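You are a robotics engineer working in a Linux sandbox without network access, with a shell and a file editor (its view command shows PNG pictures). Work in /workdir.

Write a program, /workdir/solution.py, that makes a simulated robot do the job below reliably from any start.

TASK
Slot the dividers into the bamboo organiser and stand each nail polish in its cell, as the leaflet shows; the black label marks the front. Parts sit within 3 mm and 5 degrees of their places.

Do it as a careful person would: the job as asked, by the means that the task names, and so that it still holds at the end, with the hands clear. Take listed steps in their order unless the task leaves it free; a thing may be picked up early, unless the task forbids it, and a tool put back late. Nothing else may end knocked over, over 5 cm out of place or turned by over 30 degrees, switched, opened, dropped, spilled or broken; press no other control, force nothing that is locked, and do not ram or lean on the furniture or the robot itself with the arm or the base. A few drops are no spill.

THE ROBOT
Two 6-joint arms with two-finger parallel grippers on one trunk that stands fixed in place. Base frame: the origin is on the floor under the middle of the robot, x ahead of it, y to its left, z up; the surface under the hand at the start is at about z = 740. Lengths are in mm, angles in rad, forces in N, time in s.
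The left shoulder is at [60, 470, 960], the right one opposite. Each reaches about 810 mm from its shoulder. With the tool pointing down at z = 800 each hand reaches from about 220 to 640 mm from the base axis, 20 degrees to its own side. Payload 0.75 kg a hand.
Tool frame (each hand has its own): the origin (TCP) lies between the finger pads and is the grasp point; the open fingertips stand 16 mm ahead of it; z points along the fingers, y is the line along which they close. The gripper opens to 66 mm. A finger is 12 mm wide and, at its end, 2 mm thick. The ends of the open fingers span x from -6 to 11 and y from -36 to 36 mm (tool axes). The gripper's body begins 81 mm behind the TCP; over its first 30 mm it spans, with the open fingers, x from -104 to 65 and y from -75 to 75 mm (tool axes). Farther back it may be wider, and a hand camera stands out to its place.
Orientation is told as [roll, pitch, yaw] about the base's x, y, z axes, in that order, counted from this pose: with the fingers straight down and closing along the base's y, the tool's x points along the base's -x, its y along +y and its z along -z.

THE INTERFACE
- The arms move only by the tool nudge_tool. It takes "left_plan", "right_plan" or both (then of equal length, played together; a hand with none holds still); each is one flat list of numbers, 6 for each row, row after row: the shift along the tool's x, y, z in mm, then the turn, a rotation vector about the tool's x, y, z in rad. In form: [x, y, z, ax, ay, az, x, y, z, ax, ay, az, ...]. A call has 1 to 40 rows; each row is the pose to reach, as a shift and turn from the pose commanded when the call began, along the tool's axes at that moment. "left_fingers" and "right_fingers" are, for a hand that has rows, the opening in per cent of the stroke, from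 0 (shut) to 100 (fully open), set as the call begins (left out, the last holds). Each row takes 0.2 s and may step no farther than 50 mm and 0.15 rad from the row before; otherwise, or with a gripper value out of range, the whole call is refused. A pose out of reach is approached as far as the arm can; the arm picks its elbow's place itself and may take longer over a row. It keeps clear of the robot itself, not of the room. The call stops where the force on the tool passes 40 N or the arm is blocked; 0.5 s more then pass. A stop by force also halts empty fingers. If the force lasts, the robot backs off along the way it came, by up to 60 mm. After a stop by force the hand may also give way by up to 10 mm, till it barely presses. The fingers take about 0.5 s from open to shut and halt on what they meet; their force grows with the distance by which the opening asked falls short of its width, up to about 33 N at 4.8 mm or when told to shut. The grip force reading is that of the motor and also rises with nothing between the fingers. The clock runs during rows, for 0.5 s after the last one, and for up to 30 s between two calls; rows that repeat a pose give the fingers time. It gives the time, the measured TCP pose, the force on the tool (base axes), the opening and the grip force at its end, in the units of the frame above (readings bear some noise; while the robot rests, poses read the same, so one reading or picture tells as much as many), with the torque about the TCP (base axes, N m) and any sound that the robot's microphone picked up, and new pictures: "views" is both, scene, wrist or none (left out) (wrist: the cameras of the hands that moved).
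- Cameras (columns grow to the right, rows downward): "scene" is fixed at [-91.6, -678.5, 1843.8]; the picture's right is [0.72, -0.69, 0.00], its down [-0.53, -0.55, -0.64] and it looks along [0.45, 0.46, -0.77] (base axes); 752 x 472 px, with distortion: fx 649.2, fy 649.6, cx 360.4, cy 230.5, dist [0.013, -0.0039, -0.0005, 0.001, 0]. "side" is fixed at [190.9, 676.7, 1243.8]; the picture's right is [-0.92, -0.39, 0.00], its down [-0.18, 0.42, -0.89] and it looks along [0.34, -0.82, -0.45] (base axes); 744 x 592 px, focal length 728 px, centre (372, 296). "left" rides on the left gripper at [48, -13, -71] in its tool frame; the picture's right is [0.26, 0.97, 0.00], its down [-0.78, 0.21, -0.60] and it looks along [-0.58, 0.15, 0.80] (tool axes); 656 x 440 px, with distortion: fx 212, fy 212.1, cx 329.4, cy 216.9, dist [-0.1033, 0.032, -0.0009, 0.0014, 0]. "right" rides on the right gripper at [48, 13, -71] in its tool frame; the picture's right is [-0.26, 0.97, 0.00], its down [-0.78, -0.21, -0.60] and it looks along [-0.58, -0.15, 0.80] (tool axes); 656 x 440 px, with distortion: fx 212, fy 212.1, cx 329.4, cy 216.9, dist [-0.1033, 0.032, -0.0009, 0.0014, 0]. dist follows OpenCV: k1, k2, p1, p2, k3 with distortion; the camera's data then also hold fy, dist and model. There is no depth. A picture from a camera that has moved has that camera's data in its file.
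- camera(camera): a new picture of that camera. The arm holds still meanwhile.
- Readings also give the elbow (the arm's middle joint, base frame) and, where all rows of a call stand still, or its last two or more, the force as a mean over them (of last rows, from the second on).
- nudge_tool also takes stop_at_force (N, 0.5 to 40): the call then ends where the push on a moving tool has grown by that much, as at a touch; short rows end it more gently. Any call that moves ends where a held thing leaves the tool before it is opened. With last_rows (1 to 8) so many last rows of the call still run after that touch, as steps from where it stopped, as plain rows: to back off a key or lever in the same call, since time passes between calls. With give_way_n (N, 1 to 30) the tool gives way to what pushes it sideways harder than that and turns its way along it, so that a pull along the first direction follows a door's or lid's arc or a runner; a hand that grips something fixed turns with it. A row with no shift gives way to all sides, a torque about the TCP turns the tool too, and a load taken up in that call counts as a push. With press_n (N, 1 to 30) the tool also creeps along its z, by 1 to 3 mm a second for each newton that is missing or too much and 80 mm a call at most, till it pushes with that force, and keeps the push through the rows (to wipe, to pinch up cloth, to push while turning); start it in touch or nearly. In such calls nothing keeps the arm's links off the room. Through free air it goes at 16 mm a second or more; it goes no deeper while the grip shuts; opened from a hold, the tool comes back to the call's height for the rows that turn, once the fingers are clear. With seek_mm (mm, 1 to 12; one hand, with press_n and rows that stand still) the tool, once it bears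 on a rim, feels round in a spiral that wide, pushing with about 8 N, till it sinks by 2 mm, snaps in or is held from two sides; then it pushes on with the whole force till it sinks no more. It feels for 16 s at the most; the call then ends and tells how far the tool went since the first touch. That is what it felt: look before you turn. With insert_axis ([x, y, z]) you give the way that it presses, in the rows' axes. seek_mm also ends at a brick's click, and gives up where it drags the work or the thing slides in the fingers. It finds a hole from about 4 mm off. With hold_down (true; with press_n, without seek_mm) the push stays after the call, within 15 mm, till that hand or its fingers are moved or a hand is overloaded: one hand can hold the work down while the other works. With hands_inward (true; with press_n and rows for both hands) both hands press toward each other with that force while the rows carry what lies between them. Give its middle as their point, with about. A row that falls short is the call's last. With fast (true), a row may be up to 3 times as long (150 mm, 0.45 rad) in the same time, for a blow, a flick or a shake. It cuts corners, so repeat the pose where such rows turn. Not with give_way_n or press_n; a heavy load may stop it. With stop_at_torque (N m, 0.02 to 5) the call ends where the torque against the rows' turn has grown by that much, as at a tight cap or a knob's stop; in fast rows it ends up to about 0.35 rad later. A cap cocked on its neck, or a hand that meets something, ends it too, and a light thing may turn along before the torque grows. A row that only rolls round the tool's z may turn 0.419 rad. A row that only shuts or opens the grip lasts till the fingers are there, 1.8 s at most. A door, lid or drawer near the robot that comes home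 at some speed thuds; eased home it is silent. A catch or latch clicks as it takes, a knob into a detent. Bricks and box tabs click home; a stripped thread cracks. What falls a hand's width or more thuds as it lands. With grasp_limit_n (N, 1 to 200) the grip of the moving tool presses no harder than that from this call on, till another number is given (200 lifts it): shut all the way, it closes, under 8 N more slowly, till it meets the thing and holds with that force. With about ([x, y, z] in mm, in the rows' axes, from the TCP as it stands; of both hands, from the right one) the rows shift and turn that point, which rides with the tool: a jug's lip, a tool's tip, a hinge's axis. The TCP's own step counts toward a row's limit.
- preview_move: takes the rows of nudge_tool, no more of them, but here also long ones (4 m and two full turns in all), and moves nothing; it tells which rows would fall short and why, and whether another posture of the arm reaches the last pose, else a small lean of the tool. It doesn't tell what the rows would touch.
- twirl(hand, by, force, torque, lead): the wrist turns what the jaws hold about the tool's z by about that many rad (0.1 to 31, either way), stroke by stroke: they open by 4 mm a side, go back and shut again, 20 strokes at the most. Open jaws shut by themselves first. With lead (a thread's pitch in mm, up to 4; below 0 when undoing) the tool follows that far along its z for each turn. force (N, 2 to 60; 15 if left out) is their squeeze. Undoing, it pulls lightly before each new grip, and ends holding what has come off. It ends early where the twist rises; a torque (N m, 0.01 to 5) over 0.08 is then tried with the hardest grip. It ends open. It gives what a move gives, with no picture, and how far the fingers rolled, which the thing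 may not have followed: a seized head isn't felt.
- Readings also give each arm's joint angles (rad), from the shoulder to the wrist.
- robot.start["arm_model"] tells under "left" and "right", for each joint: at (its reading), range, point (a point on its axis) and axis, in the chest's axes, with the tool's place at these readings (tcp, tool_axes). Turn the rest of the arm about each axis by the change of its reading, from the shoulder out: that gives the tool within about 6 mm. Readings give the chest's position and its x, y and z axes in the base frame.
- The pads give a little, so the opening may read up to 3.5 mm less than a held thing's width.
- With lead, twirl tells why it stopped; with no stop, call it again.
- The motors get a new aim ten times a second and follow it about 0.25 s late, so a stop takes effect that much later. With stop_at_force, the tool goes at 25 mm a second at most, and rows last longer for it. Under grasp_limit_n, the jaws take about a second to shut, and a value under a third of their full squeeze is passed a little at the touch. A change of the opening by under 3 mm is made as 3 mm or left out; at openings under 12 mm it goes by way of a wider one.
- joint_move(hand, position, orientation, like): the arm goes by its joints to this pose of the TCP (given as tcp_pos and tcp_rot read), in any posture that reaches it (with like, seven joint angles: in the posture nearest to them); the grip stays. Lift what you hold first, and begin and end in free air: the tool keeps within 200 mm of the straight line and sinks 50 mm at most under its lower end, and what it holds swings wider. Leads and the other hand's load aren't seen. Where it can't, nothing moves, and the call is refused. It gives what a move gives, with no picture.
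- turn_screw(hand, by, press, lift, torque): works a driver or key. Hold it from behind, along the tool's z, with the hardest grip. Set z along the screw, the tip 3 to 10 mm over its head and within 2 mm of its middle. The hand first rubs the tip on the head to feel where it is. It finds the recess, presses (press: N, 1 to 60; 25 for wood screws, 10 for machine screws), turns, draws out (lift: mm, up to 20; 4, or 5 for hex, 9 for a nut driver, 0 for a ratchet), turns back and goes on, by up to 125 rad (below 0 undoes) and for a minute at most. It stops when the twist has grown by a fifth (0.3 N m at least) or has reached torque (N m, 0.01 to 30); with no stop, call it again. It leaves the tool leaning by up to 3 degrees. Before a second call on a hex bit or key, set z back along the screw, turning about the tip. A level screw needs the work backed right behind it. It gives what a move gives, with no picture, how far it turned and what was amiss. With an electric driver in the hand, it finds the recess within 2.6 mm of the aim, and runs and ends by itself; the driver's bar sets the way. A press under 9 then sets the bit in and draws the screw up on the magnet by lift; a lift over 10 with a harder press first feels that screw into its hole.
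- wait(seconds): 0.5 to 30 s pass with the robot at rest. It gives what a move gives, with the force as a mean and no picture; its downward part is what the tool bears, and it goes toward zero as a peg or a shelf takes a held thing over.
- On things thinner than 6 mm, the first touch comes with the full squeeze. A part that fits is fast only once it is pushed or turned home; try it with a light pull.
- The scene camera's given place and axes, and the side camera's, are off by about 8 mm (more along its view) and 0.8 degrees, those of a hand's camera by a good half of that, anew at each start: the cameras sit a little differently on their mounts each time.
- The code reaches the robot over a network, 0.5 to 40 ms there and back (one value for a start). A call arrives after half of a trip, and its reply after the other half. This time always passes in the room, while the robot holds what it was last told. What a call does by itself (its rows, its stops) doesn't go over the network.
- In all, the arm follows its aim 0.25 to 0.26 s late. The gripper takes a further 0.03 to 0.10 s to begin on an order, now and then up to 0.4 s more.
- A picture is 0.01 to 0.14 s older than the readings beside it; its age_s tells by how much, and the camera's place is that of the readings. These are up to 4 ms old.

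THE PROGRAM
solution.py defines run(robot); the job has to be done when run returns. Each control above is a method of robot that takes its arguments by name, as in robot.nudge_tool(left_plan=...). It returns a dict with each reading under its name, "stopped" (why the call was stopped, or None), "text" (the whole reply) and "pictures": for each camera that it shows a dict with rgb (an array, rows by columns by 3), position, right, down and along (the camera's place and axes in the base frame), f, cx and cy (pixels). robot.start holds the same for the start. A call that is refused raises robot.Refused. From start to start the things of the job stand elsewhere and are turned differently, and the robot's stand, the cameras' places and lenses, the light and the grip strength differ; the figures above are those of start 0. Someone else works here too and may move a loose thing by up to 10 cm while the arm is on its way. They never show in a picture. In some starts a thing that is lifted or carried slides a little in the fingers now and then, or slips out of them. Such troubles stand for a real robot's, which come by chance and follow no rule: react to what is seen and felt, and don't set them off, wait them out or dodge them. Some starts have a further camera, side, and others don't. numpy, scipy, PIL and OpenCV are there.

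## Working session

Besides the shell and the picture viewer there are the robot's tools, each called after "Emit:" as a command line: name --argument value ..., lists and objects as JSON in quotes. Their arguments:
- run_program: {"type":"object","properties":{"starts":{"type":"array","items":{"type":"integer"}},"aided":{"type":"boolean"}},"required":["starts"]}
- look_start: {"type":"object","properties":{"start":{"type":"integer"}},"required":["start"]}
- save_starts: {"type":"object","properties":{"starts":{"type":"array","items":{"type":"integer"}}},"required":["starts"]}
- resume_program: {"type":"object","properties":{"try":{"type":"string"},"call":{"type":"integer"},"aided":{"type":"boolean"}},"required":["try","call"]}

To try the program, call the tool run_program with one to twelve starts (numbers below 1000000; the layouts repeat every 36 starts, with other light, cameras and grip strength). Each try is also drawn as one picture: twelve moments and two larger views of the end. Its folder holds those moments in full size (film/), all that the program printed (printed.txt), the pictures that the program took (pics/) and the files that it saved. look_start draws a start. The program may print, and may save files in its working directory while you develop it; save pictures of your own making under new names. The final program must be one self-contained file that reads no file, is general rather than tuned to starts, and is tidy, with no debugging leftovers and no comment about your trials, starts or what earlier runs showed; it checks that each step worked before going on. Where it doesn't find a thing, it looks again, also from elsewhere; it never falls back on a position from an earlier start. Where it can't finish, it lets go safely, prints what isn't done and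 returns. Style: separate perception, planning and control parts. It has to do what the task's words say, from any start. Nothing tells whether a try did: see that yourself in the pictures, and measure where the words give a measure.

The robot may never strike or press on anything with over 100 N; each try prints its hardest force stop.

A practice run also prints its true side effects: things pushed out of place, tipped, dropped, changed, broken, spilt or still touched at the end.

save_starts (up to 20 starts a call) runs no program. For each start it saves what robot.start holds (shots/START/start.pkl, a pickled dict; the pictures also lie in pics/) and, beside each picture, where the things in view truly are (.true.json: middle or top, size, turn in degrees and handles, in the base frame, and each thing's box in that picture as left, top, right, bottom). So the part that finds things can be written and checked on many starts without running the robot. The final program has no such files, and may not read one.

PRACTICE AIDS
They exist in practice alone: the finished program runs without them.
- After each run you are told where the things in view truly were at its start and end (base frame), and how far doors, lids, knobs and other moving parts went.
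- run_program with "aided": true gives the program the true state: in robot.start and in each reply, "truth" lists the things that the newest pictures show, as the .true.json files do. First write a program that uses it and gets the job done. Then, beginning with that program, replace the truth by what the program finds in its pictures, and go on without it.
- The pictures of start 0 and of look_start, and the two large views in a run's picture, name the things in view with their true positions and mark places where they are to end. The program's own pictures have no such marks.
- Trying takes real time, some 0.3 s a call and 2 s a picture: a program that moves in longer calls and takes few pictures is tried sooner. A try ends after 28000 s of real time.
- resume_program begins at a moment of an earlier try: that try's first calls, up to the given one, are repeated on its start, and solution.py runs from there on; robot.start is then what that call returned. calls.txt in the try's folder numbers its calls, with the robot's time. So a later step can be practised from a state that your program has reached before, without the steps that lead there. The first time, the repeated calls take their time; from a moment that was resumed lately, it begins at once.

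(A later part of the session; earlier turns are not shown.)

```bash
cd /workdir && cat src/80_job.py
```

```text
# --------------------------------------------------------------------------------------------------
# Control, part 2: the job, step by step. A step starts from what the scene holds, checks its result
# and raises Trouble if that is amiss; the hands are then made safe and the step is tried again.
# --------------------------------------------------------------------------------------------------

SAFE_HEIGHT = TABLE + 130
TRIES = 10
INSET, SLOPE = 3.0, 16.0
HELD_DIVIDER = spread((1.5, 0.3, 1.2), (0.7, 0.7, 0.3))
LOOKOUTS = ((500, 230, 1030, 0.0, 0.2), (540, 340, 990, -0.3, 0.1), (400, 190, 1040, 0.0, 0.5), (330, 180, 1030, 0.0, 0.0),
            (380, 420, 1030, 0.3, 0.1))


def lookout_pose(side, x, y, z, yaw, tilt):
    sign = 1 if side == "left" else -1
    return tool_pose((x, sign * y, z), sign * yaw, tilt)


def distance(first, second):
    return np.linalg.norm(gap(first, second) * Chain.LEVER)


class Job:
    def __init__(self, robot):
        self.scene = Scene(robot.start)
        self.body = Body(robot, self.scene)
        self.tray, self.chosen, self.turns, self.pushed = None, {}, {}, set()

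    # Looking

    def observe(self, cameras, names):
        """Takes a picture with each camera and refines the named things; gives those that were seen."""
        views = self.body.look(cameras)
        return {name for view in views for name in names if self.scene.track(view, name)}

    def expect(self, cameras, name):
        """Makes sure where a thing stands: where it was, else elsewhere in these pictures, else from the lookouts."""
        views = self.body.look(cameras)
        seen = [name not in self.scene.lost and self.scene.track(view, name) for view in views]
        if True not in seen and False in seen and not any(self.scene.find(view, name) for view in views):
            self.search([name])

    def search(self, names):
        """Looks from one lookout after another until the named things are found."""
        missing = list(names)
        for lookout in LOOKOUTS:
            free = [side for side in SIDES if not self.scene.held(side)]
            self.travel({side: lookout_pose(side, *lookout) for side in free}, {side: FULL_OPENING for side in free})
            for side, view in zip(SIDES, self.body.look(SIDES)):
                for name in names:
                    if name not in missing:
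                        self.scene.track(view, name)
                    elif lookout != LOOKOUTS[0] or (name in CELLS) == (side == "right") or name == "organiser":
                        if self.scene.find(view, name):
                            missing.remove(name)
            if not missing:
                return
        raise Trouble("not found: " + ", ".join(map(title, missing)))

    def survey(self):
        self.search(["organiser", "rack", *CELLS])
        feet = np.array([self.scene.pose(colour)[:2, 3] for colour in CELLS])
        self.tray = rectangle(pose((*(feet.max(0) + feet.min(0)) / 2, 0)), np.ptp(feet, axis=0) / 2 + 41)

    def watch(self, side, shift, degrees):
        """Looks from both hands at the organiser and at what this hand holds, which may have slid in it."""
        scene, name = self.scene, self.scene.held(side)
        scene.loosen(name, pivot_spread(scene.pose(f"{side} fingers", name), shift, degrees))
        scene.loosen("organiser", level_spread(1.0, 0.3))
        views = self.body.look(SIDES[::-1] if side == "left" else SIDES)
        if not any([scene.track(view, "organiser") for view in views]):
            if not any(scene.find(view, "organiser") for view in views):
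                self.search(["organiser"])
            raise Trouble("the organiser has been moved")
        if not any([scene.track(view, name) for view in views]):
            scene.loosen(name, pivot_spread(scene.pose(f"{side} fingers", name), 10, 10))
            if not any([scene.track(view, name) for view in views]):
                raise Trouble(f"{title(name)} is not seen in the fingers")

    # Moving

    def within_reach(self, side, goal):
        """The pose, leant away from the shoulder by as little as brings it within reach."""
        chain = self.scene.chains[side]
        axis = turn(Z, heading(chain, goal[:3, 3])) @ -Y
        leant = (pose(goal[:3, 3], turn(axis, angle) @ goal[:3, :3]) for angle in np.radians(np.arange(0, 40)))
        return next((place for place in leant if chain.overreach(place) < 0), goal)

    def raised(self, side, place, rise):
        return self.within_reach(side, shifted(place, Z * rise))

    def travel(self, goals, openings=None, height=SAFE_HEIGHT):
        """Takes hands to poses by way of a safe height. An empty hand that turns far points down on the way."""
        routes = {}
        for side, goal in goals.items():
            start = self.body.tool(side)
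            far = np.linalg.norm(gap(start, goal)[[0, 1, 3, 4, 5]] * (1, 1, 100, 100, 100)) > 15
            rising, sinking = ([self.raised(side, place, height - place[2, 3])] * int(far and place[2, 3] < height - 3) for place in (start, goal))
            middle = np.maximum((start[:3, 3] + goal[:3, 3]) / 2, (-np.inf, -np.inf, height))
            turning = not self.scene.held(side) and np.linalg.norm(gap(start, goal)[3:]) > 1.4
            neutral = self.within_reach(side, tool_pose(middle, heading(self.scene.chains[side], middle), 0.1))
            routes[side] = rising + [neutral] * int(turning) + sinking + [goal]
        self.body.move(routes, openings=openings)

    def reach_for(self, name, plan, opening, aside=None):
        """Brings open fingers down round a thing, following it if it is moved. The plan gives the tools' poses."""
        for _ in range(TRIES):
            before, goals = self.scene.pose(name), plan()
            self.travel({**(aside or {}), **{side: self.raised(side, goal, 65) for side, goal in goals.items()}},
                        {**{side: FULL_OPENING for side in aside or {}}, **{side: opening for side in goals}})
            grips = {side: inverse(before) @ goal for side, goal in goals.items()}
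            for heights in ((28,), (10, 0)):
                self.expect(list(goals), name)
                after = self.scene.pose(name) if name not in CELLS else pose(self.scene.pose(name)[:3, 3], before[:3, :3])
                if distance(before, after) > 15 or any(distance(self.body.tool(side), goals[side]) > 150 for side in goals):
                    break
                self.body.descend({side: after @ grip for side, grip in grips.items()}, heights)
            else:
                return
        raise Trouble(f"{title(name)} does not stay where it is seen")

    def recover(self):
        """Lets go of whatever is not carried, and lifts both hands clear."""
        body, scene = self.body, self.scene
        low = [side for side in SIDES if body.tool(side)[2, 3] < SAFE_HEIGHT - 15]
        shut = [side for side in low if not scene.held(side) and scene.opening[side] < 19]
        if shut:
            body.fingers({side: scene.opening[side] + 14 for side in shut})
        if low:
            body.move({side: self.raised(side, body.tool(side), SAFE_HEIGHT - body.tool(side)[2, 3]) for side in low},
                      step=15, free=False)
        for side in SIDES:
            if body.arms[side].flipped:
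                body.move({side: self.raised(side, body.tool(side), TABLE + 280 - body.tool(side)[2, 3])})
            if body.arms[side].flipped or not body.arms[side].in_step:
                body.get_in_step(side)

    def set_down(self, side):
        raise Trouble("set_down missing")

    # Sliding the organiser

    def slide_map(self):
        return SlideMap(self.scene.chains, self.scene.pose("organiser"), [rectangle(self.scene.pose("rack"), RACK_HALF), self.tray])

    def slide(self, goal, tolerance):
        """Takes the organiser by its side walls and slides it over the table."""
        body, scene = self.body, self.scene

        def route():
            path = self.slide_map().path(goal)
            grips, count = plan_wall_grips(scene.chains, path)
            if count < 2:
                raise Trouble("there is no free way for the organiser")
            return path[:count], {side: scene.pose("organiser") @ grip for side, grip in grips.items()}

        for _ in range(4):
            if distance(scene.pose("organiser"), goal) < tolerance:
                return
            self.reach_for("organiser", lambda: route()[1], WALL_OPENING)
            path = route()[0]
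            body.fingers({side: 0 for side in SIDES})
            if not all(7 < scene.opening[side] < 15 for side in SIDES):
                raise Trouble("the organiser's walls are not in the fingers")
            grips = {side: scene.pose(f"{side} tool", "organiser") for side in SIDES}
            places = [blend(a, b, part) for a, b in zip([scene.pose("organiser"), *path[1:]], path[1:]) for part in (0.5, 1)]
            try:
                body.follow({side: [place @ grips[side] for place in places] for side in SIDES}, free=False, rest=2)
            finally:
                moved = blend(*[body.tool(side) @ inverse(grips[side]) for side in SIDES], 0.5)
                scene.place("organiser", "table", flat_pose(*moved[:2, 3], path[0][2, 3], yaw_of(moved)), level_spread(5, 2))
            body.fingers({side: WALL_OPENING for side in SIDES})
            body.move({side: self.raised(side, body.tool(side), 70) for side in SIDES})
            self.expect(SIDES, "organiser")
        raise Trouble("the organiser does not slide to where it is wanted")

    def prepare(self, stages):
        """Slides the organiser to where the first of these stages can be done, unless it stands well."""
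        if stage_efforts(self.scene.chains, self.scene.pose("organiser"), stages[0]).max() > MOST_EFFORT:
            goal = self.slide_map().workplace(stages)
            if goal is None:
                raise Trouble("there is no place for the organiser within reach")
            self.slide(goal, 10.0)

    # Dividers

    def misfit(self, name, slot):
        """A divider's two bottom corners in its slot's frame: how far along it, sideways and over the rim they are."""
        ends = np.outer((-1, 1), X * DIVIDER_HALF[DIVIDER_KINDS[name]])
        place = nearest_half_turn(self.scene.pose(name, "organiser"), slot)
        return (apply(inverse(slot) @ place, ends - Z * DIVIDER_HEIGHT) - ends).T

    def take_divider(self, name, slot):
        body, scene, chain = self.body, self.scene, self.scene.chains["left"]
        support = scene.parent(name) if scene.parent(name) != "table" else name

        def plan():
            grip = plan_divider(chain, DIVIDER_KINDS[name], [scene.pose(name), scene.pose("organiser") @ slot])
            if grip is None:
                raise Trouble(f"{title(name)} is out of reach")
            return {"left": facing_away(chain, scene.pose(name)) @ grip}

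        self.reach_for(support, plan, DIVIDER_OPENING, self.slot_watcher(slot))
        body.fingers({"left": 0})
        if not 1.5 < scene.opening["left"] < 7:
            scene.lose(name)
            raise Trouble(f"{title(name)} is not in the fingers")
        fingers = scene.pose("left fingers")
        local = inverse(fingers) @ nearest_half_turn(scene.pose(name), fingers @ pose(rotation=DOWNWARD))
        local = pose(local[:3, 3] * (1, 0, 1), turn(Y, np.arctan2(-local[2, 0], local[0, 0])))
        scene.put(name, "left fingers", local, HELD_DIVIDER)

    def slot_watcher(self, slot):
        place = self.scene.pose("organiser") @ slot
        return {"right": watching_pose(self.scene.chains["right"], place[:3, 3] + Z * 20, place[:3, 0])}

    def entry(self, name, slot, inset, near, far):
        """The tool's pose that holds the divider at its slot: so far from the near wall, its ends this high."""
        return self.scene.pose("organiser") @ slot @ entry_pose(DIVIDER_KINDS[name], inset, near, far) @ self.scene.pose("left tool", name)

    def level(self, name, slot):
        """Turns a divider that has pivoted back between the pads, by setting its low end down on the organiser's wall."""
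        body, scene, kind = self.body, self.scene, DIVIDER_KINDS[name]
        place, held = scene.pose("organiser") @ slot, scene.pose("left tool", name)
        grip = plan_divider(scene.chains["left"], kind, [place])
        pivot = 0 if grip is None else tilt_of(grip) - tilt_of(held)
        if abs(pivot) < np.radians(3):
            self.set_down("left")
            raise Trouble(f"{title(name)} cannot be brought to its slot as it is held")
        wanted = turn_about(apply(held, PAD_MIDDLE), Y, -pivot) @ held
        pressed = place @ entry_pose(kind, -8 * np.sign(pivot), -3, -3) @ wanted
        above = self.raised("left", pressed, 160 * abs(pivot) + 15)
        self.travel({"left": above})
        body.move({"left": pressed}, step=6, free=False)
        body.move({"left": above}, step=15)
        scene.place(name, "left fingers", body.tool("left") @ inverse(wanted), HELD_DIVIDER)

    def hover(self, name, slot):
        """Brings the held divider over its slot, near end low, and sees how it lies in the fingers."""
        for _ in range(4):
            tools = np.array([self.entry(name, slot, *spot) for spot in ((INSET, 0, SLOPE), (0, -DIVIDER_HEIGHT, -DIVIDER_HEIGHT))])
            if strain(self.scene.chains["left"], tools, 0).max() > 0 or not -0.05 < tilt_of(self.scene.pose("left tool", name)) < 0.65:
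                self.level(name, slot)
            self.travel({"left": self.raised("left", self.entry(name, slot, INSET, 24, 24 + SLOPE), 10), **self.slot_watcher(slot)},
                        height=TABLE + RIM + 60)
            self.body.move({"left": self.raised("left", self.entry(name, slot, INSET, 24, 24 + SLOPE), 0)}, step=8)
            self.watch("left", 6, 4)
            if np.abs(self.misfit(name, slot) - [(INSET, INSET), (0, 0), (24, 24 + SLOPE)]).max() < 8:
                return
        raise Trouble(f"{title(name)} does not come over its slot")

    def feel_in(self, name, start, end, way, swing, swings, offset=0.0):
        """Moves the held divider while swinging one of its ends from side to side, so that this finds its groove."""
        arm, corner = self.body.arms["left"], X * way * DIVIDER_HALF[DIVIDER_KINDS[name]] - Z * DIVIDER_HEIGHT
        held, goals = self.scene.pose(name, "left tool"), []
        for part in np.linspace(0, 1, 6 * swings + 1)[1:]:
            tool = blend(start, end, part)
            point, anchor = apply(tool @ held, [corner, corner * (-1, 1, 1)])
            goals.append(arm.swung(tool, anchor, point, way * offset + swing * np.sin(swings * np.pi * part)))
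        self.body.follow({"left": goals}, free=False)

    def enter_near_groove(self, name, slot):
        """Sets the near end into its groove and draws it against the wall."""
        for height in (12, 4):
            tool = self.entry(name, slot, INSET, height, height + SLOPE)
            corner = apply(tool @ self.scene.pose(name, "left tool"), (-DIVIDER_HALF[DIVIDER_KINDS[name]], 0, -DIVIDER_HEIGHT))
            tool = self.body.arms["left"].eased(tool, corner)
            self.body.move({"left": tool}, step=6)
        inside, along = shifted(tool, -12 * Z), (self.scene.pose("organiser") @ slot)[:3, 0]
        self.feel_in(name, tool, inside, -1, 3.0, 3)
        self.feel_in(name, inside, shifted(inside, -4 * Z - (INSET + 2.5) * along), -1, 1.5, 2)
        self.watch("left", 0.7, 3)
        if self.misfit(name, slot)[2, 0] > -3:
            raise Trouble(f"{title(name)} does not find its first groove")

    def enter_far_groove(self, name, slot):
        """Lowers the far end, the near one staying against the wall."""
        near, far = np.minimum(self.misfit(name, slot)[2], (-7, 4))
        start, end = self.entry(name, slot, -1.5, near, far), self.entry(name, slot, -4, near, min(far - 6, -10))
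        self.body.move({"left": start}, step=5, free=False)
        self.feel_in(name, start, end, 1, 3.0, 5, -self.misfit(name, slot)[1, 1])
        self.watch("left", 0.7, 3)
        if self.misfit(name, slot)[2].max() > -2.5:
            raise Trouble(f"{title(name)} does not find its second groove")

    def put_divider(self, name, slot):
        if self.body.tool("left")[2, 3] < TABLE + RIM + 40:
            self.body.move({"left": self.raised("left", self.body.tool("left"), DIVIDER_LIFT)}, step=15)
        self.hover(name, slot)
        self.enter_near_groove(name, slot)
        self.enter_far_groove(name, slot)

    def push_home(self, name, slot):
        """Levels the divider in its grooves and pushes it down, the harder the more it sticks; then lets go."""
        body, scene = self.body, self.scene
        depth, floor = min(self.misfit(name, slot)[2].min(), -12), -DIVIDER_HEIGHT
        body.move({"left": [self.entry(name, slot, -1, z, z) for z in (depth, floor - 4)]}, step=6, free=False)
        for beyond in (12, 22):
            if self.misfit(name, slot)[2].mean() > floor + 1:
                body.move({"left": self.raised("left", self.entry(name, slot, -1, floor, floor), -beyond)}, step=6, free=False)
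        scene.place(name, "organiser", scene.pose(name), spread((0.6, 0.4, 3), (0.3, 1.5, 0.2)))
        scene.loosen("organiser", level_spread(1.5, 0.5))
        body.fingers({"left": DIVIDER_OPENING})
        body.move({"left": self.raised("left", body.tool("left"), 80)}, step=20)

    def is_in_grooves(self, name, slot):
        along, aside, above = self.misfit(name, slot)
        return np.abs(along).max() < 10 and np.abs(aside).max() < 4 and above.max() < -5

    def is_seated(self, name, slot):
        if name not in self.observe(SIDES[::-1], ["organiser", name]):
            self.scene.lose(name)
            raise Trouble(f"{title(name)} is not seen in its slot")
        seated = self.is_in_grooves(name, slot) and self.misfit(name, slot)[2].max() + DIVIDER_HEIGHT < 2.5
        if seated:
            self.scene.put(name, "organiser", slot, spread((0.3, 0.2, 0.1), 0.1))
        return seated

    def find_divider(self, name, slot):
        """Looks for a divider that has left the fingers: in the rack, in its slot, or standing elsewhere."""
        scene = self.scene
        for parent, place, covariance in (("rack", RACK_PLACES[name], spread((12, 0.7, 1), (1, 1, 0.5))),
                                          ("organiser", slot, spread((2, 1.5, 10), (1, 4, 0.7)))):
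            where = scene.pose(parent) @ place
            self.travel({"left": self.raised("left", tool_pose(where[:3, 3], heading(scene.chains["left"], where[:3, 3]), 0.4), 110)},
                        {"left": FULL_OPENING})
            view, = self.body.look(["left"])
            scene.put(name, parent, place, covariance)
            if scene.track(view, name):
                scene.lost.discard(name)
                return
            scene.lose(name)
        raise Trouble(f"{title(name)} is lost")

    def fit_divider(self, index):
        scene, (kind, slot) = self.scene, SLOTS[index]
        if index not in self.chosen:
            self.chosen[index] = next(name for name in DIVIDER_KINDS if DIVIDER_KINDS[name] == kind and name not in self.chosen.values())
        name = self.chosen[index]
        if name in scene.lost:
            self.find_divider(name, slot)
        if scene.parent(name) == "organiser" and self.is_seated(name, slot):
            return
        if scene.held("left") != name:
            self.prepare(["long", "short", "bottles"][kind == "short":])
        slot = inverse(scene.pose("organiser")) @ facing_away(scene.chains["left"], scene.pose("organiser") @ slot)
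        started = scene.parent(name) == "organiser" and name not in self.pushed and self.is_in_grooves(name, slot)
        if scene.held("left") != name:
            self.take_divider(name, slot)
        if started:
            self.pushed.add(name)
        else:
            self.pushed.discard(name)
            self.put_divider(name, slot)
        self.push_home(name, slot)
        if not self.is_seated(name, slot):
            raise Trouble(f"{title(name)} does not go all the way down")

    # Bottles

    def cell(self, colour):
        return self.scene.pose("organiser") @ CELLS[colour]

    def take_bottle(self, colour):
        body, scene = self.body, self.scene

        def plan():
            found = plan_bottle(scene.chains["right"], scene.pose(colour), self.cell(colour), scene.obstacles(colour))
            if found is None:
                raise Trouble(f"{title(colour)} is out of reach")
            self.turns[colour] = found[1]
            return {"right": found[0]}

        self.reach_for(colour, plan, BOTTLE_OPENING, {"left": watching_pose(scene.chains["left"], apply(self.cell(colour), Z * 50))})
        body.fingers({"right": 0})
        if not 12 < scene.opening["right"] < 21:
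            scene.lose(colour)
            raise Trouble(f"{title(colour)} is not in the fingers")
        local = scene.pose(colour, "right fingers")
        local[1, 3] -= apply(local, Z * 60)[1]
        scene.put(colour, "right fingers", local, spread((2, 2, 1.5), (1.5, 1.5, 0)))

    def put_bottle(self, colour):
        body, scene = self.body, self.scene

        def tool_at(height):
            return self.cell(colour) @ pose(Z * height) @ self.turns[colour] @ scene.pose("right tool", colour)

        self.travel({"right": tool_at(RIM + 22), "left": watching_pose(scene.chains["left"], apply(self.cell(colour), Z * 50))},
                    height=BOTTLE_CARRY + scene.pose("right tool", colour)[2, 3])
        body.move({"right": tool_at(RIM + 12)}, step=10)
        self.watch("right", 5, 3)
        if np.linalg.norm(self.offset(colour) - Z * (RIM + 12)) > 10:
            raise Trouble(f"{title(colour)} is not over its cell")
        foot = scene.pose(colour, "right tool")[:3, 3]
        for heights in ((RIM - 3, 22, 11, 2.5), (16, 9, 2.5), (16, 9, 2.5)):
            body.descend({"right": tool_at(0)}, heights, foot)
            if np.hypot(*self.offset(colour)[:2]) < 1.1:
                break
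        standing = flat_pose(*scene.pose(colour, "organiser")[:2, 3], FLOOR, yaw_of(self.turns[colour]))
        scene.put(colour, "organiser", standing, spread((2, 2, 0.3), (0.5, 0.5, 0)))
        body.fingers({"right": BOTTLE_RELEASE})
        body.move({"right": self.raised("right", body.tool("right"), 70)}, step=15)

    def offset(self, colour):
        return self.scene.pose(colour, "organiser")[:3, 3] - CELLS[colour][:3, 3]

    def stands(self, colour):
        if colour not in self.observe(SIDES, ["organiser", colour]):
            self.scene.lose(colour)
            raise Trouble(f"{title(colour)} is not seen in its cell")
        return np.linalg.norm(self.offset(colour)) < 2.0

    def stand_bottle(self, colour):
        if colour in self.scene.lost:
            self.expect(["right"], colour)
        if self.scene.held("right") != colour:
            self.prepare(["bottles"])
            self.take_bottle(colour)
        self.put_bottle(colour)
        if not self.stands(colour):
            raise Trouble(f"{title(colour)} is not in the middle of its cell")

    # The whole job

    def attempt(self, step, *arguments):
        for count in range(TRIES):
            try:
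                if count:
                    self.recover()
                return step(*arguments)
            except Trouble as trouble:
                reason = trouble
        raise reason

    def do(self):
        self.recover()
        self.attempt(self.survey)
        home = self.scene.pose("organiser")
        for index in range(len(SLOTS)):
            self.attempt(self.fit_divider, index)
        for colour in CELLS:
            self.attempt(self.stand_bottle, colour)
        self.attempt(self.slide, home, 10.0)
        self.travel({side: lookout_pose(side, *LOOKOUTS[0]) for side in SIDES})
        self.observe(SIDES, ["organiser", *CELLS])
        for colour in CELLS:
            self.offset(colour)


def run(robot):
    job = Job(robot)
    try:
        job.do()
    except Trouble as trouble:
        print("Not done:", trouble)
```

```bash
cd /workdir && cat dev/hooks.py build.py; cat tmp/rp.py tmp/dbg.py
```

```text
# ---- development hooks (not part of the final program)
import pickle as _pk, os as _os, copy as _copy, time as _time, traceback as _tb
np.set_printoptions(precision=2,suppress=True,linewidth=200)
import json as _json, builtins as _b
_OPT=_json.load(open('/workdir/dev/opts.json')); _out=open('dbg.txt','w')
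def print(*a,**k): _b.print(*a,file=_out,flush=True,**k)
_S=dict(n=0,log=[],looks=[],fits=[],truth=None,moves=[])
class _Robot:
    def __init__(s,r): s.r=r; s.start=r.start; s.Refused=r.Refused
    def __getattr__(s,k):
        f=getattr(s.r,k)
        def g(**kw):
            o=f(**kw); _S['n']+=1
            _S['log'].append((k,kw,{a:b for a,b in o.items() if a!='pictures'}))
            if o.get('truth'): _S['truth']=o['truth']
            if 'out of reach' in o['text'] or 'thud' in o['text'] or 'sound' in o['text'] or 'heard' in o['text']: print('[%d] !!'%_S['n'],k,o['stopped'],[l for l in o['text'].split('\n') if not l.startswith(('left_','right_','chest','time'))and 'joints allow' not in l])
            return o
        return g
def _versus(names):
    sc=_S.get('scene'); T=_S['truth']; org=[t for t in T or [] if 'organiser' in t['name']]
    if not org or not sc.knows('organiser'): return ''
    O=flat_pose(*org[0]['centre'][:2],740,np.radians(org[0]['yaw']+90)); out=''
    for n in dict.fromkeys(names):
        if n in('organiser','rack') or not sc.knows(n) or sc.parent(n)=='table': continue
        e=apply(sc.pose(n,'organiser'),Z*(39 if n in CELLS else -20)); w=apply(O,e)
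        t=min([t for t in T if ('bottle' in t['name'])==(n in CELLS)],key=lambda t:np.linalg.norm(t['centre']-w))
        out+='| %s true-est %s tilt %s'%(n[:3]+n[-1],(t['centre']-w).round(1),t['tilt'])
    return out
def _flush():
    if _S['fits']:
        v=_S['fits'][0][0]; im=cv2.resize(v.rgb[:,:,::-1].astype(np.uint8),None,fx=1.5,fy=1.5,interpolation=cv2.INTER_CUBIC); txt=''
        for _,name,f in _S['fits']:
            txt+=' %s %.2f/%d s%.1f'%(name[:3]+name[-1],f.share,f.in_view,getattr(f,'surprise',-1))
            for p,g in zip(getattr(f,'pixels',[]),getattr(f,'good',[])): cv2.circle(im,tuple(int(round(16*c)) for c in (p+.5)*1.5-.5),14,(255,0,0) if g else (0,0,255),-1,cv2.LINE_AA,4)
        cv2.putText(im,'%d'%v.n+txt[:110],(5,im.shape[0]-8),0,0.55,(0,255,255),1,cv2.LINE_AA); cv2.imwrite('d%03d.jpg'%v.n,im,[1,88])
        print('   [%d] %s:%s'%(v.n,v.camera[:5],txt[:150]),_versus([n for _,n,f in _S['fits']]))
    _S['fits']=[]
_fit=Scene.fit
def _fit2(self,view,name):
    f=_fit(self,view,name)
    if _S['fits'] and _S['fits'][0][0] is not view: _flush()
    _S['fits'].append((view,name,f)); return f
Scene.fit=_fit2
_look=Body.look
def _look2(self,cameras):
    _flush(); vs=_look(self,cameras); _S['scene']=self.scene
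    sc=_copy.copy(self.scene); sc.frames={k:_copy.copy(f) for k,f in sc.frames.items()}; sc.covariance=sc.covariance.copy()
    for k in ('angles','opening','shapes'): setattr(sc,k,dict(getattr(sc,k)))
    for i,v in enumerate(vs):
        v.n=_S['n']-len(vs)+1+i
        _S['looks'].append((v.n,cameras[i],{k:(dict(vars(f),chain=None),type(f).__name__) for k,f in sc.frames.items()},sc.covariance.astype(np.float32),sc.angles,sc.opening,list(sc.shapes)))
    return vs
Body.look=_look2
_follow=Body.follow
def _follow2(self,goals,free=True,**kw):
    _flush(); n0=_S['n']; want={s:self.arms[s].solve(g[-1]) if len(g)<6 else self.arms[s].course(g)[-1] for s,g in goals.items()}; q0={s:self.arms[s].angles for s in goals}
    r=_follow(self,goals,free,**kw)
    for s,g in goals.items():
        a=self.arms[s]; _S['moves'].append((_S['n'],s,free,q0[s],want[s],a.angles,a.aim,a.way,gap(g[-1],a.tool)))
    return r
Body.follow=_follow2
_mis=Job.misfit
def _mis2(self,name,slot):
    import sys as _s
    _flush(); m=_mis(self,name,slot); print('      %-11s along %.1f side %s up %s F %s'%(_s._getframe(1).f_code.co_name,m[0,0],m[1].round(1),m[2].round(1),self.body.reply['left_ft_force'])); return m
Job.misfit=_mis2
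_off=Job.offset
def _off2(self,c):
    import sys as _s
    _flush(); m=_off(self,c); print('      %-11s %s %s'%(_s._getframe(1).f_code.co_name,c,m.round(1))); return m
Job.offset=_off2
def _ti(self,*a): Exception.__init__(self,*a); _flush(); print('[%d] TROUBLE'%_S['n'],*a)
Trouble.__init__=_ti
def _wrap(name):
    f=getattr(Job,name)
    def g(self,*a,**k):
        _flush(); print('[%d] t=%.0f %s'%(_S['n'],self.body.reply['time'],name),*[x for x in a if isinstance(x,(str,list))])
        _S[name]=_S.get(name,0)+1
        if _S[name]>_OPT.get(name,99): raise SystemError('dev stop')
        try: return f(self,*a,**k)
        finally: _flush()
    setattr(Job,name,g)
for _n in ('survey','slide','level','set_down','push_home','take_divider','put_divider','take_bottle','put_bottle','recover','search','find_divider'):
    if hasattr(Job,_n): _wrap(_n)
_run=run
def run(robot):
    t=_time.time(); c=_time.process_time()
    try: _run(_Robot(robot))
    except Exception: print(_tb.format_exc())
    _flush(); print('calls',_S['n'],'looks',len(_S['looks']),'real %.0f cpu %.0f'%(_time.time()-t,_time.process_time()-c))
    _b.print(''.join(l[:110].rstrip()+'\n' for l in open('dbg.txt').readlines() if 'TROUBLE' in l or 'Error' in l or l.startswith(('calls','Not done')))[-900:])
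    _pk.dump(dict(start={k:v for k,v in robot.start.items() if k!='pictures'},log=_S['log'],looks=_S['looks'],moves=_S['moves']),open('log.pkl','wb'))
import glob,sys
# python build.py [dev-file ...] : concatenates src/*.py (+ dev files) into solution.py ; 'lib' writes tmp/lib.py only
parts=[open(f).read().strip('\n') for f in sorted(glob.glob('/workdir/src/*.py'))]
text=parts[0]+'\n'+'\n\n\n'.join(parts[1:])+'\n' if parts[0].startswith('"""') else '\n\n\n'.join(parts)+'\n'
open('/workdir/tmp/lib.py','w').write(text)
if sys.argv[1:]!=['lib']:
    open('/workdir/solution.py','w').write(text+''.join('\n\n'+open(f).read() for f in sys.argv[1:]))
# replay helper: restores the scene at a look of a run
import sys, pickle, json, glob, copy
sys.path.insert(0,'/workdir/tmp')
from lib import *
import lib
from dbg import *
np.set_printoptions(precision=2,suppress=True,linewidth=200)
class Run:
    def __init__(s,name):
        s.dir=sorted(glob.glob('/workdir/runs/%s*'%name))[0]; s.d=pickle.load(open(s.dir+'/log.pkl','rb'))
        s.looks={l[0]:l for l in s.d['looks']}; s.order=[l[0] for l in s.d['looks']]
        s.files=sorted(f for f in glob.glob(s.dir+'/pics/*.png') if not f.split('/')[-1].startswith('000'))
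    def pic(s,f):
        p=json.load(open(f[:-4]+'.json')); p['rgb']=cv2.imread(f)[:,:,::-1].copy(); return p
    def start(s):
        st=dict(s.d['start']); st['pictures']={f.split('_')[-1][:-4]:s.pic(f) for f in sorted(glob.glob(s.dir+'/pics/000_*.png'))}; return st
    def picture(s,n): return s.pic(s.files[s.order.index(n)])
    def truth(s,n): return s.d['log'][n-1][2].get('truth')
    def scene(s,n):
        sc=Scene(s.start()); _,cam,frames,cov,angles,opening,shapes=s.looks[n][:7]
        sc.frames={}
        for k,(v,t) in frames.items():
            f=object.__new__(getattr(lib,t)); f.__dict__.update(v)
            if t=='ArmFrame': f.chain=sc.chains[k.split()[0]]
            sc.frames[k]=f
        sc.covariance=cov.astype(float); sc.angles=dict(angles); sc.opening=dict(opening)
        sc.shapes={k:(ORGANISER if k=='organiser' else BottleShape(k) if k in CELLS else DIVIDERS[DIVIDER_KINDS[k]]) for k in shapes}
        return sc,sc.view(s.picture(n),cam)
import cv2, numpy as np
def draw(view, fits, scale=1, text=''):
    im = view.rgb[:, :, ::-1].astype(np.uint8).copy()
    cs,_=cv2.findContours(1-view.free,cv2.RETR_LIST,cv2.CHAIN_APPROX_NONE); cv2.drawContours(im,cs,-1,(255,0,255),1)
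    im = cv2.resize(im, None, fx=scale, fy=scale, interpolation=cv2.INTER_CUBIC)
    for f in fits:
        if not hasattr(f,'pixels'): continue
        for p, g in zip(f.pixels, f.good):
            cv2.circle(im, tuple(int(round(16*v)) for v in (p + 0.5) * scale - 0.5), 12 if scale<2 else 18, (255, 0, 0) if g else (0, 0, 255), -1, cv2.LINE_AA, 4)
    cv2.putText(im,text,(5,im.shape[0]-8),0,0.55,(0,255,255),1,cv2.LINE_AA)
    return im
def sheet(ims,cols,path='/workdir/tmp/a.png',scale=1):
    h=max(i.shape[0] for i in ims); w=max(i.shape[1] for i in ims)
    ims=[cv2.copyMakeBorder(i,0,h-i.shape[0],0,w-i.shape[1],0) for i in ims]
    while len(ims)%cols: ims.append(np.zeros_like(ims[0]))
    im=np.vstack([np.hstack(ims[i:i+cols]) for i in range(0,len(ims),cols)])
    cv2.imwrite(path,cv2.resize(im,None,fx=scale,fy=scale,interpolation=cv2.INTER_AREA) if scale!=1 else im)
```

```bash
cd /workdir && ls runs/023_start43 | head -20; grep -n "TROUBLE" runs/023_start43/dbg.txt | head; awk '/^\[33[0-9]\]/{f=1} f' runs/023_start43/dbg.txt | head -70
```

```text
calls.txt
d004.jpg
d005.jpg
d007.jpg
d008.jpg
d010.jpg
d011.jpg
d013.jpg
d014.jpg
d021.jpg
d022.jpg
d024.jpg
d026.jpg
d033.jpg
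d034.jpg
d039.jpg
d040.jpg
d043.jpg
d044.jpg
d048.jpg
65:[71] TROUBLE a long divider does not find its second groove
307:[338] TROUBLE not found: the pink bottle
368:[481] TROUBLE the purple bottle does not stay where it is seen
411:[591] TROUBLE the purple bottle does not stay where it is seen
455:[703] TROUBLE the purple bottle does not stay where it is seen
499:[815] TROUBLE the purple bottle does not stay where it is seen
542:[925] TROUBLE the purple bottle does not stay where it is seen
588:[1041] TROUBLE the purple bottle does not stay where it is seen
632:[1153] TROUBLE the purple bottle does not stay where it is seen
678:[1269] TROUBLE the purple bottle does not stay where it is seen
[338] TROUBLE not found: the pink bottle
[338] t=603 recover
[338] t=603 take_bottle pink
   [340] right: pink 0.00/106 s0.0 pink 0.41/105 s1.9 
[340] t=611 search ['pink']
   [346] right: pink 0.27/55 s1.1 
   [351] left : pink 0.89/18 s3.5 pink 0.07/71 s2.1 
   [352] right: pink 0.13/36 s0.9 
   [354] right: pink 0.79/110 s1.5 
   [356] right: pink 0.83/128 s0.5 
[359] t=642 put_bottle pink
   [362] left : orgr 0.91/741 s0.9 
   [363] right: orgr 0.89/1714 s1.2 
   [362] left : pink 0.97/36 s0.3 | pink true-est [ 0.3  1.4 -1.5] tilt 1
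   [363] right: pink 0.82/85 s1.0 | pink true-est [ 0.2  1.  -2. ] tilt 1
      put_bottle  pink [-0.6 -1.  56. ]
      put_bottle  pink [0.7 0.3 3. ]
   [370] left : orgr 0.90/792 s1.9 pink 0.88/32 s0.2 | pink true-est [-0.1  1.2 -0. ] tilt 0
   [371] right: orgr 0.90/1833 s1.0 pink 0.84/92 s0.7 | pink true-est [-0.3  0.9 -0.2] tilt 0
      stands      pink [0.5 0.4 0.2]
[371] t=661 take_bottle purple
   [373] right: pure 0.45/105 s0.6 
[373] t=667 search ['purple']
   [381] left : pure 0.90/67 s1.8 pure 0.91/67 s3.9 pure 0.99/67 s1.0 
   [382] right: pure 0.15/39 s1.6 
   [384] right: pure 0.51/110 s2.4 
[384] t=689 search ['purple']
   [392] left : pure 0.90/70 s1.9 pure 0.83/70 s3.9 pure 0.96/70 s1.0 
   [393] right: pure 0.16/39 s1.5 
   [395] right: pure 0.51/108 s2.5 
[395] t=711 search ['purple']
   [403] left : pure 0.96/75 s1.8 pure 0.88/74 s3.6 pure 0.97/74 s1.0 
   [404] right: pure 0.17/40 s1.7 
   [406] right: pure 0.48/106 s2.9 
[406] t=732 search ['purple']
   [414] left : pure 0.96/73 s1.9 pure 1.00/73 s0.9 pure 0.93/73 s3.9 
   [415] right: pure 0.16/39 s1.6 
   [417] right: pure 0.49/106 s2.8 
[417] t=753 search ['purple']
   [425] left : pure 1.00/76 s1.7 pure 0.97/77 s3.6 pure 0.97/76 s0.9 
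   [426] right: pure 0.16/40 s1.7 
   [428] right: pure 0.51/107 s2.7 
[428] t=775 search ['purple']
   [436] left : pure 0.91/67 s1.9 pure 1.00/68 s0.8 pure 0.87/68 s4.0 
   [437] right: pure 0.18/39 s1.7 
   [439] right: pure 0.50/109 s2.9 
[439] t=796 search ['purple']
   [447] left : pure 0.93/71 s1.7 pure 0.90/71 s3.8 pure 0.97/72 s0.9 
   [448] right: pure 0.18/39 s1.8 
   [450] right: pure 0.51/109 s2.9 
[450] t=817 search ['purple']
   [458] left : pure 0.94/71 s1.8 pure 0.93/70 s3.7 pure 0.94/72 s0.9 
   [459] right: pure 0.16/40 s2.0 
   [461] right: pure 0.50/108 s2.9 
[461] t=839 search ['purple']
   [469] left : pure 0.93/72 s1.7 pure 0.90/72 s3.7 pure 0.96/73 s1.2 
   [470] right: pure 0.18/40 s1.7 
   [472] right: pure 0.47/109 s2.6 
[472] t=860 search ['purple']
   [480] left : pure 0.99/74 s1.4 pure 0.97/74 s3.5 pure 1.00/74 s1.1 
   [481] right: pure 0.14/40 s1.9 
[481] TROUBLE the purple bottle does not stay where it is seen
[481] t=874 recover
[481] t=874 take_bottle purple
   [483] right: pure 0.48/110 s3.1 
[483] t=881 search ['purple']
   [491] left : pure 0.94/63 s2.0 pure 0.87/62 s4.0 pure 0.95/63 s0.8 
   [492] right: pure 0.17/40 s1.7 
   [494] right: pure 0.52/110 s2.6 
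[494] t=903 search ['purple']
```

```bash
cd /workdir && sed -n 255,308p runs/023_start43/dbg.txt; cat tmp/mont.py; cd runs/023_start43; python ../../tmp/mont.py 2 0.9 d340.jpg d373.jpg d384.jpg d382.jpg
```

```text
   [255] left : orgr 0.90/800 s0.6 
   [256] right: orgr 0.93/918 s1.1 
   [255] left : orae 0.93/30 s0.5 | orae true-est [ 0.   1.6 -0.3] tilt 1
   [256] right: orae 0.87/87 s0.4 | orae true-est [-0.4  0.5 -0.6] tilt 1
      put_bottle  orange [ 0.9 -1.  56.6]
      put_bottle  orange [ 0.5 -1.   2.7]
   [263] left : orgr 0.91/867 s2.7 orae 0.78/27 s0.3 | orae true-est [-0.9  1.  -0. ] tilt 0
   [264] right: orgr 0.93/955 s1.0 orae 0.73/89 s0.7 | orae true-est [-0.4  1.3 -0. ] tilt 0
      stands      orange [-0.1 -1.7  0. ]
[264] t=488 take_bottle yellow
   [266] right: yelw 0.92/105 s0.4 
   [268] right: yelw 0.87/129 s0.8 
[271] t=501 put_bottle yellow
   [274] left : orgr 0.92/847 s0.4 
   [275] right: orgr 0.86/1245 s0.6 
   [274] left : yelw 0.97/31 s0.3 | yelw true-est [-0.4  0.9 -2.1] tilt 0
   [275] right: yelw 0.91/90 s0.8 | yelw true-est [-0.3  1.  -1.3] tilt 0
      put_bottle  yellow [-0.4 -1.7 57.3]
      put_bottle  yellow [ 0.9 -0.6  2.8]
   [282] left : orgr 0.93/894 s2.6 yelw 0.89/28 s0.4 | yelw true-est [0.5 0.6 0. ] tilt 0
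   [283] right: orgr 0.87/1221 s0.9 yelw 0.75/92 s0.3 | yelw true-est [ 0.5  0.6 -0. ] tilt 0
      stands      yellow [0.4 0.  0. ]
[283] t=519 take_bottle green
   [285] right: gren 0.66/113 s1.1 
   [287] right: gren 0.68/134 s0.7 
[290] t=532 put_bottle green
   [293] left : orgr 0.94/763 s0.6 
   [294] right: orgr 0.85/1167 s1.3 
   [293] left : gren 0.91/34 s0.6 | gren true-est [ 0.7  1.2 -2.4] tilt 0
   [294] right: gren 0.82/94 s2.0 | gren true-est [ 0.9  0.6 -1.5] tilt 0
      put_bottle  green [-0.8  1.4 61.5]
      put_bottle  green [ 0.2 -0.4  2.8]
   [301] left : orgr 0.95/779 s1.9 gren 0.79/29 s0.2 | gren true-est [-0.2  0.8  0. ] tilt 0
   [302] right: orgr 0.89/1132 s0.8 gren 0.81/97 s0.6 | gren true-est [ 0.   0.5 -0. ] tilt 0
      stands      green [-0.4  0.2  0. ]
[302] t=550 take_bottle blue
   [304] right: blue 0.75/105 s0.9 
   [306] right: blue 0.71/129 s1.0 
[309] t=561 put_bottle blue
   [312] left : orgr 0.96/626 s0.9 
   [313] right: orgr 0.87/1150 s1.2 
   [312] left : blue 0.88/33 s0.6 | blue true-est [ 1.2  1.3 -0.4] tilt 0
   [313] right: blue 0.81/88 s2.2 | blue true-est [ 0.7  0.3 -0.9] tilt 0
      put_bottle  blue [-2.1 -0.1 57.9]
      put_bottle  blue [0.2 0.1 3.1]
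   [320] left : orgr 0.95/632 s2.2 blue 0.93/28 s0.3 | blue true-est [ 0.6  0.9 -0. ] tilt 0
   [321] right: orgr 0.86/1154 s1.3 blue 0.84/89 s0.2 | blue true-est [ 0.7  1.1 -0. ] tilt 0
      stands      blue [-0.2 -0.4  0. ]
[321] t=578 take_bottle pink
   [323] right: pink 0.00/104 s0.0 pink 0.41/100 s1.8 
[323] t=583 search ['pink']
   [334] left : pink 0.10/38 s0.1 pink 0.06/73 s2.4 
[338] TROUBLE not found: the pink bottle
[338] t=603 recover
import sys, cv2, numpy as np, os
# usage: mont.py cols scale files...
cols=int(sys.argv[1]); sc=float(sys.argv[2]); fs=sys.argv[3:]
ims=[]
for f in fs:
    im=cv2.imread(f); im=cv2.resize(im,None,fx=sc,fy=sc,interpolation=cv2.INTER_CUBIC if sc>1 else cv2.INTER_AREA)
    cv2.putText(im,os.path.basename(f)[:-4],(5,18),0,0.6,(0,0,255),2); ims.append(im)
h=max(i.shape[0] for i in ims); w=max(i.shape[1] for i in ims)
ims=[cv2.copyMakeBorder(i,0,h-i.shape[0],0,w-i.shape[1],0) for i in ims]
while len(ims)%cols: ims.append(np.zeros_like(ims[0]))
cv2.imwrite('/workdir/tmp/a.png',np.vstack([np.hstack(ims[i:i+cols]) for i in range(0,len(ims),cols)]))
```

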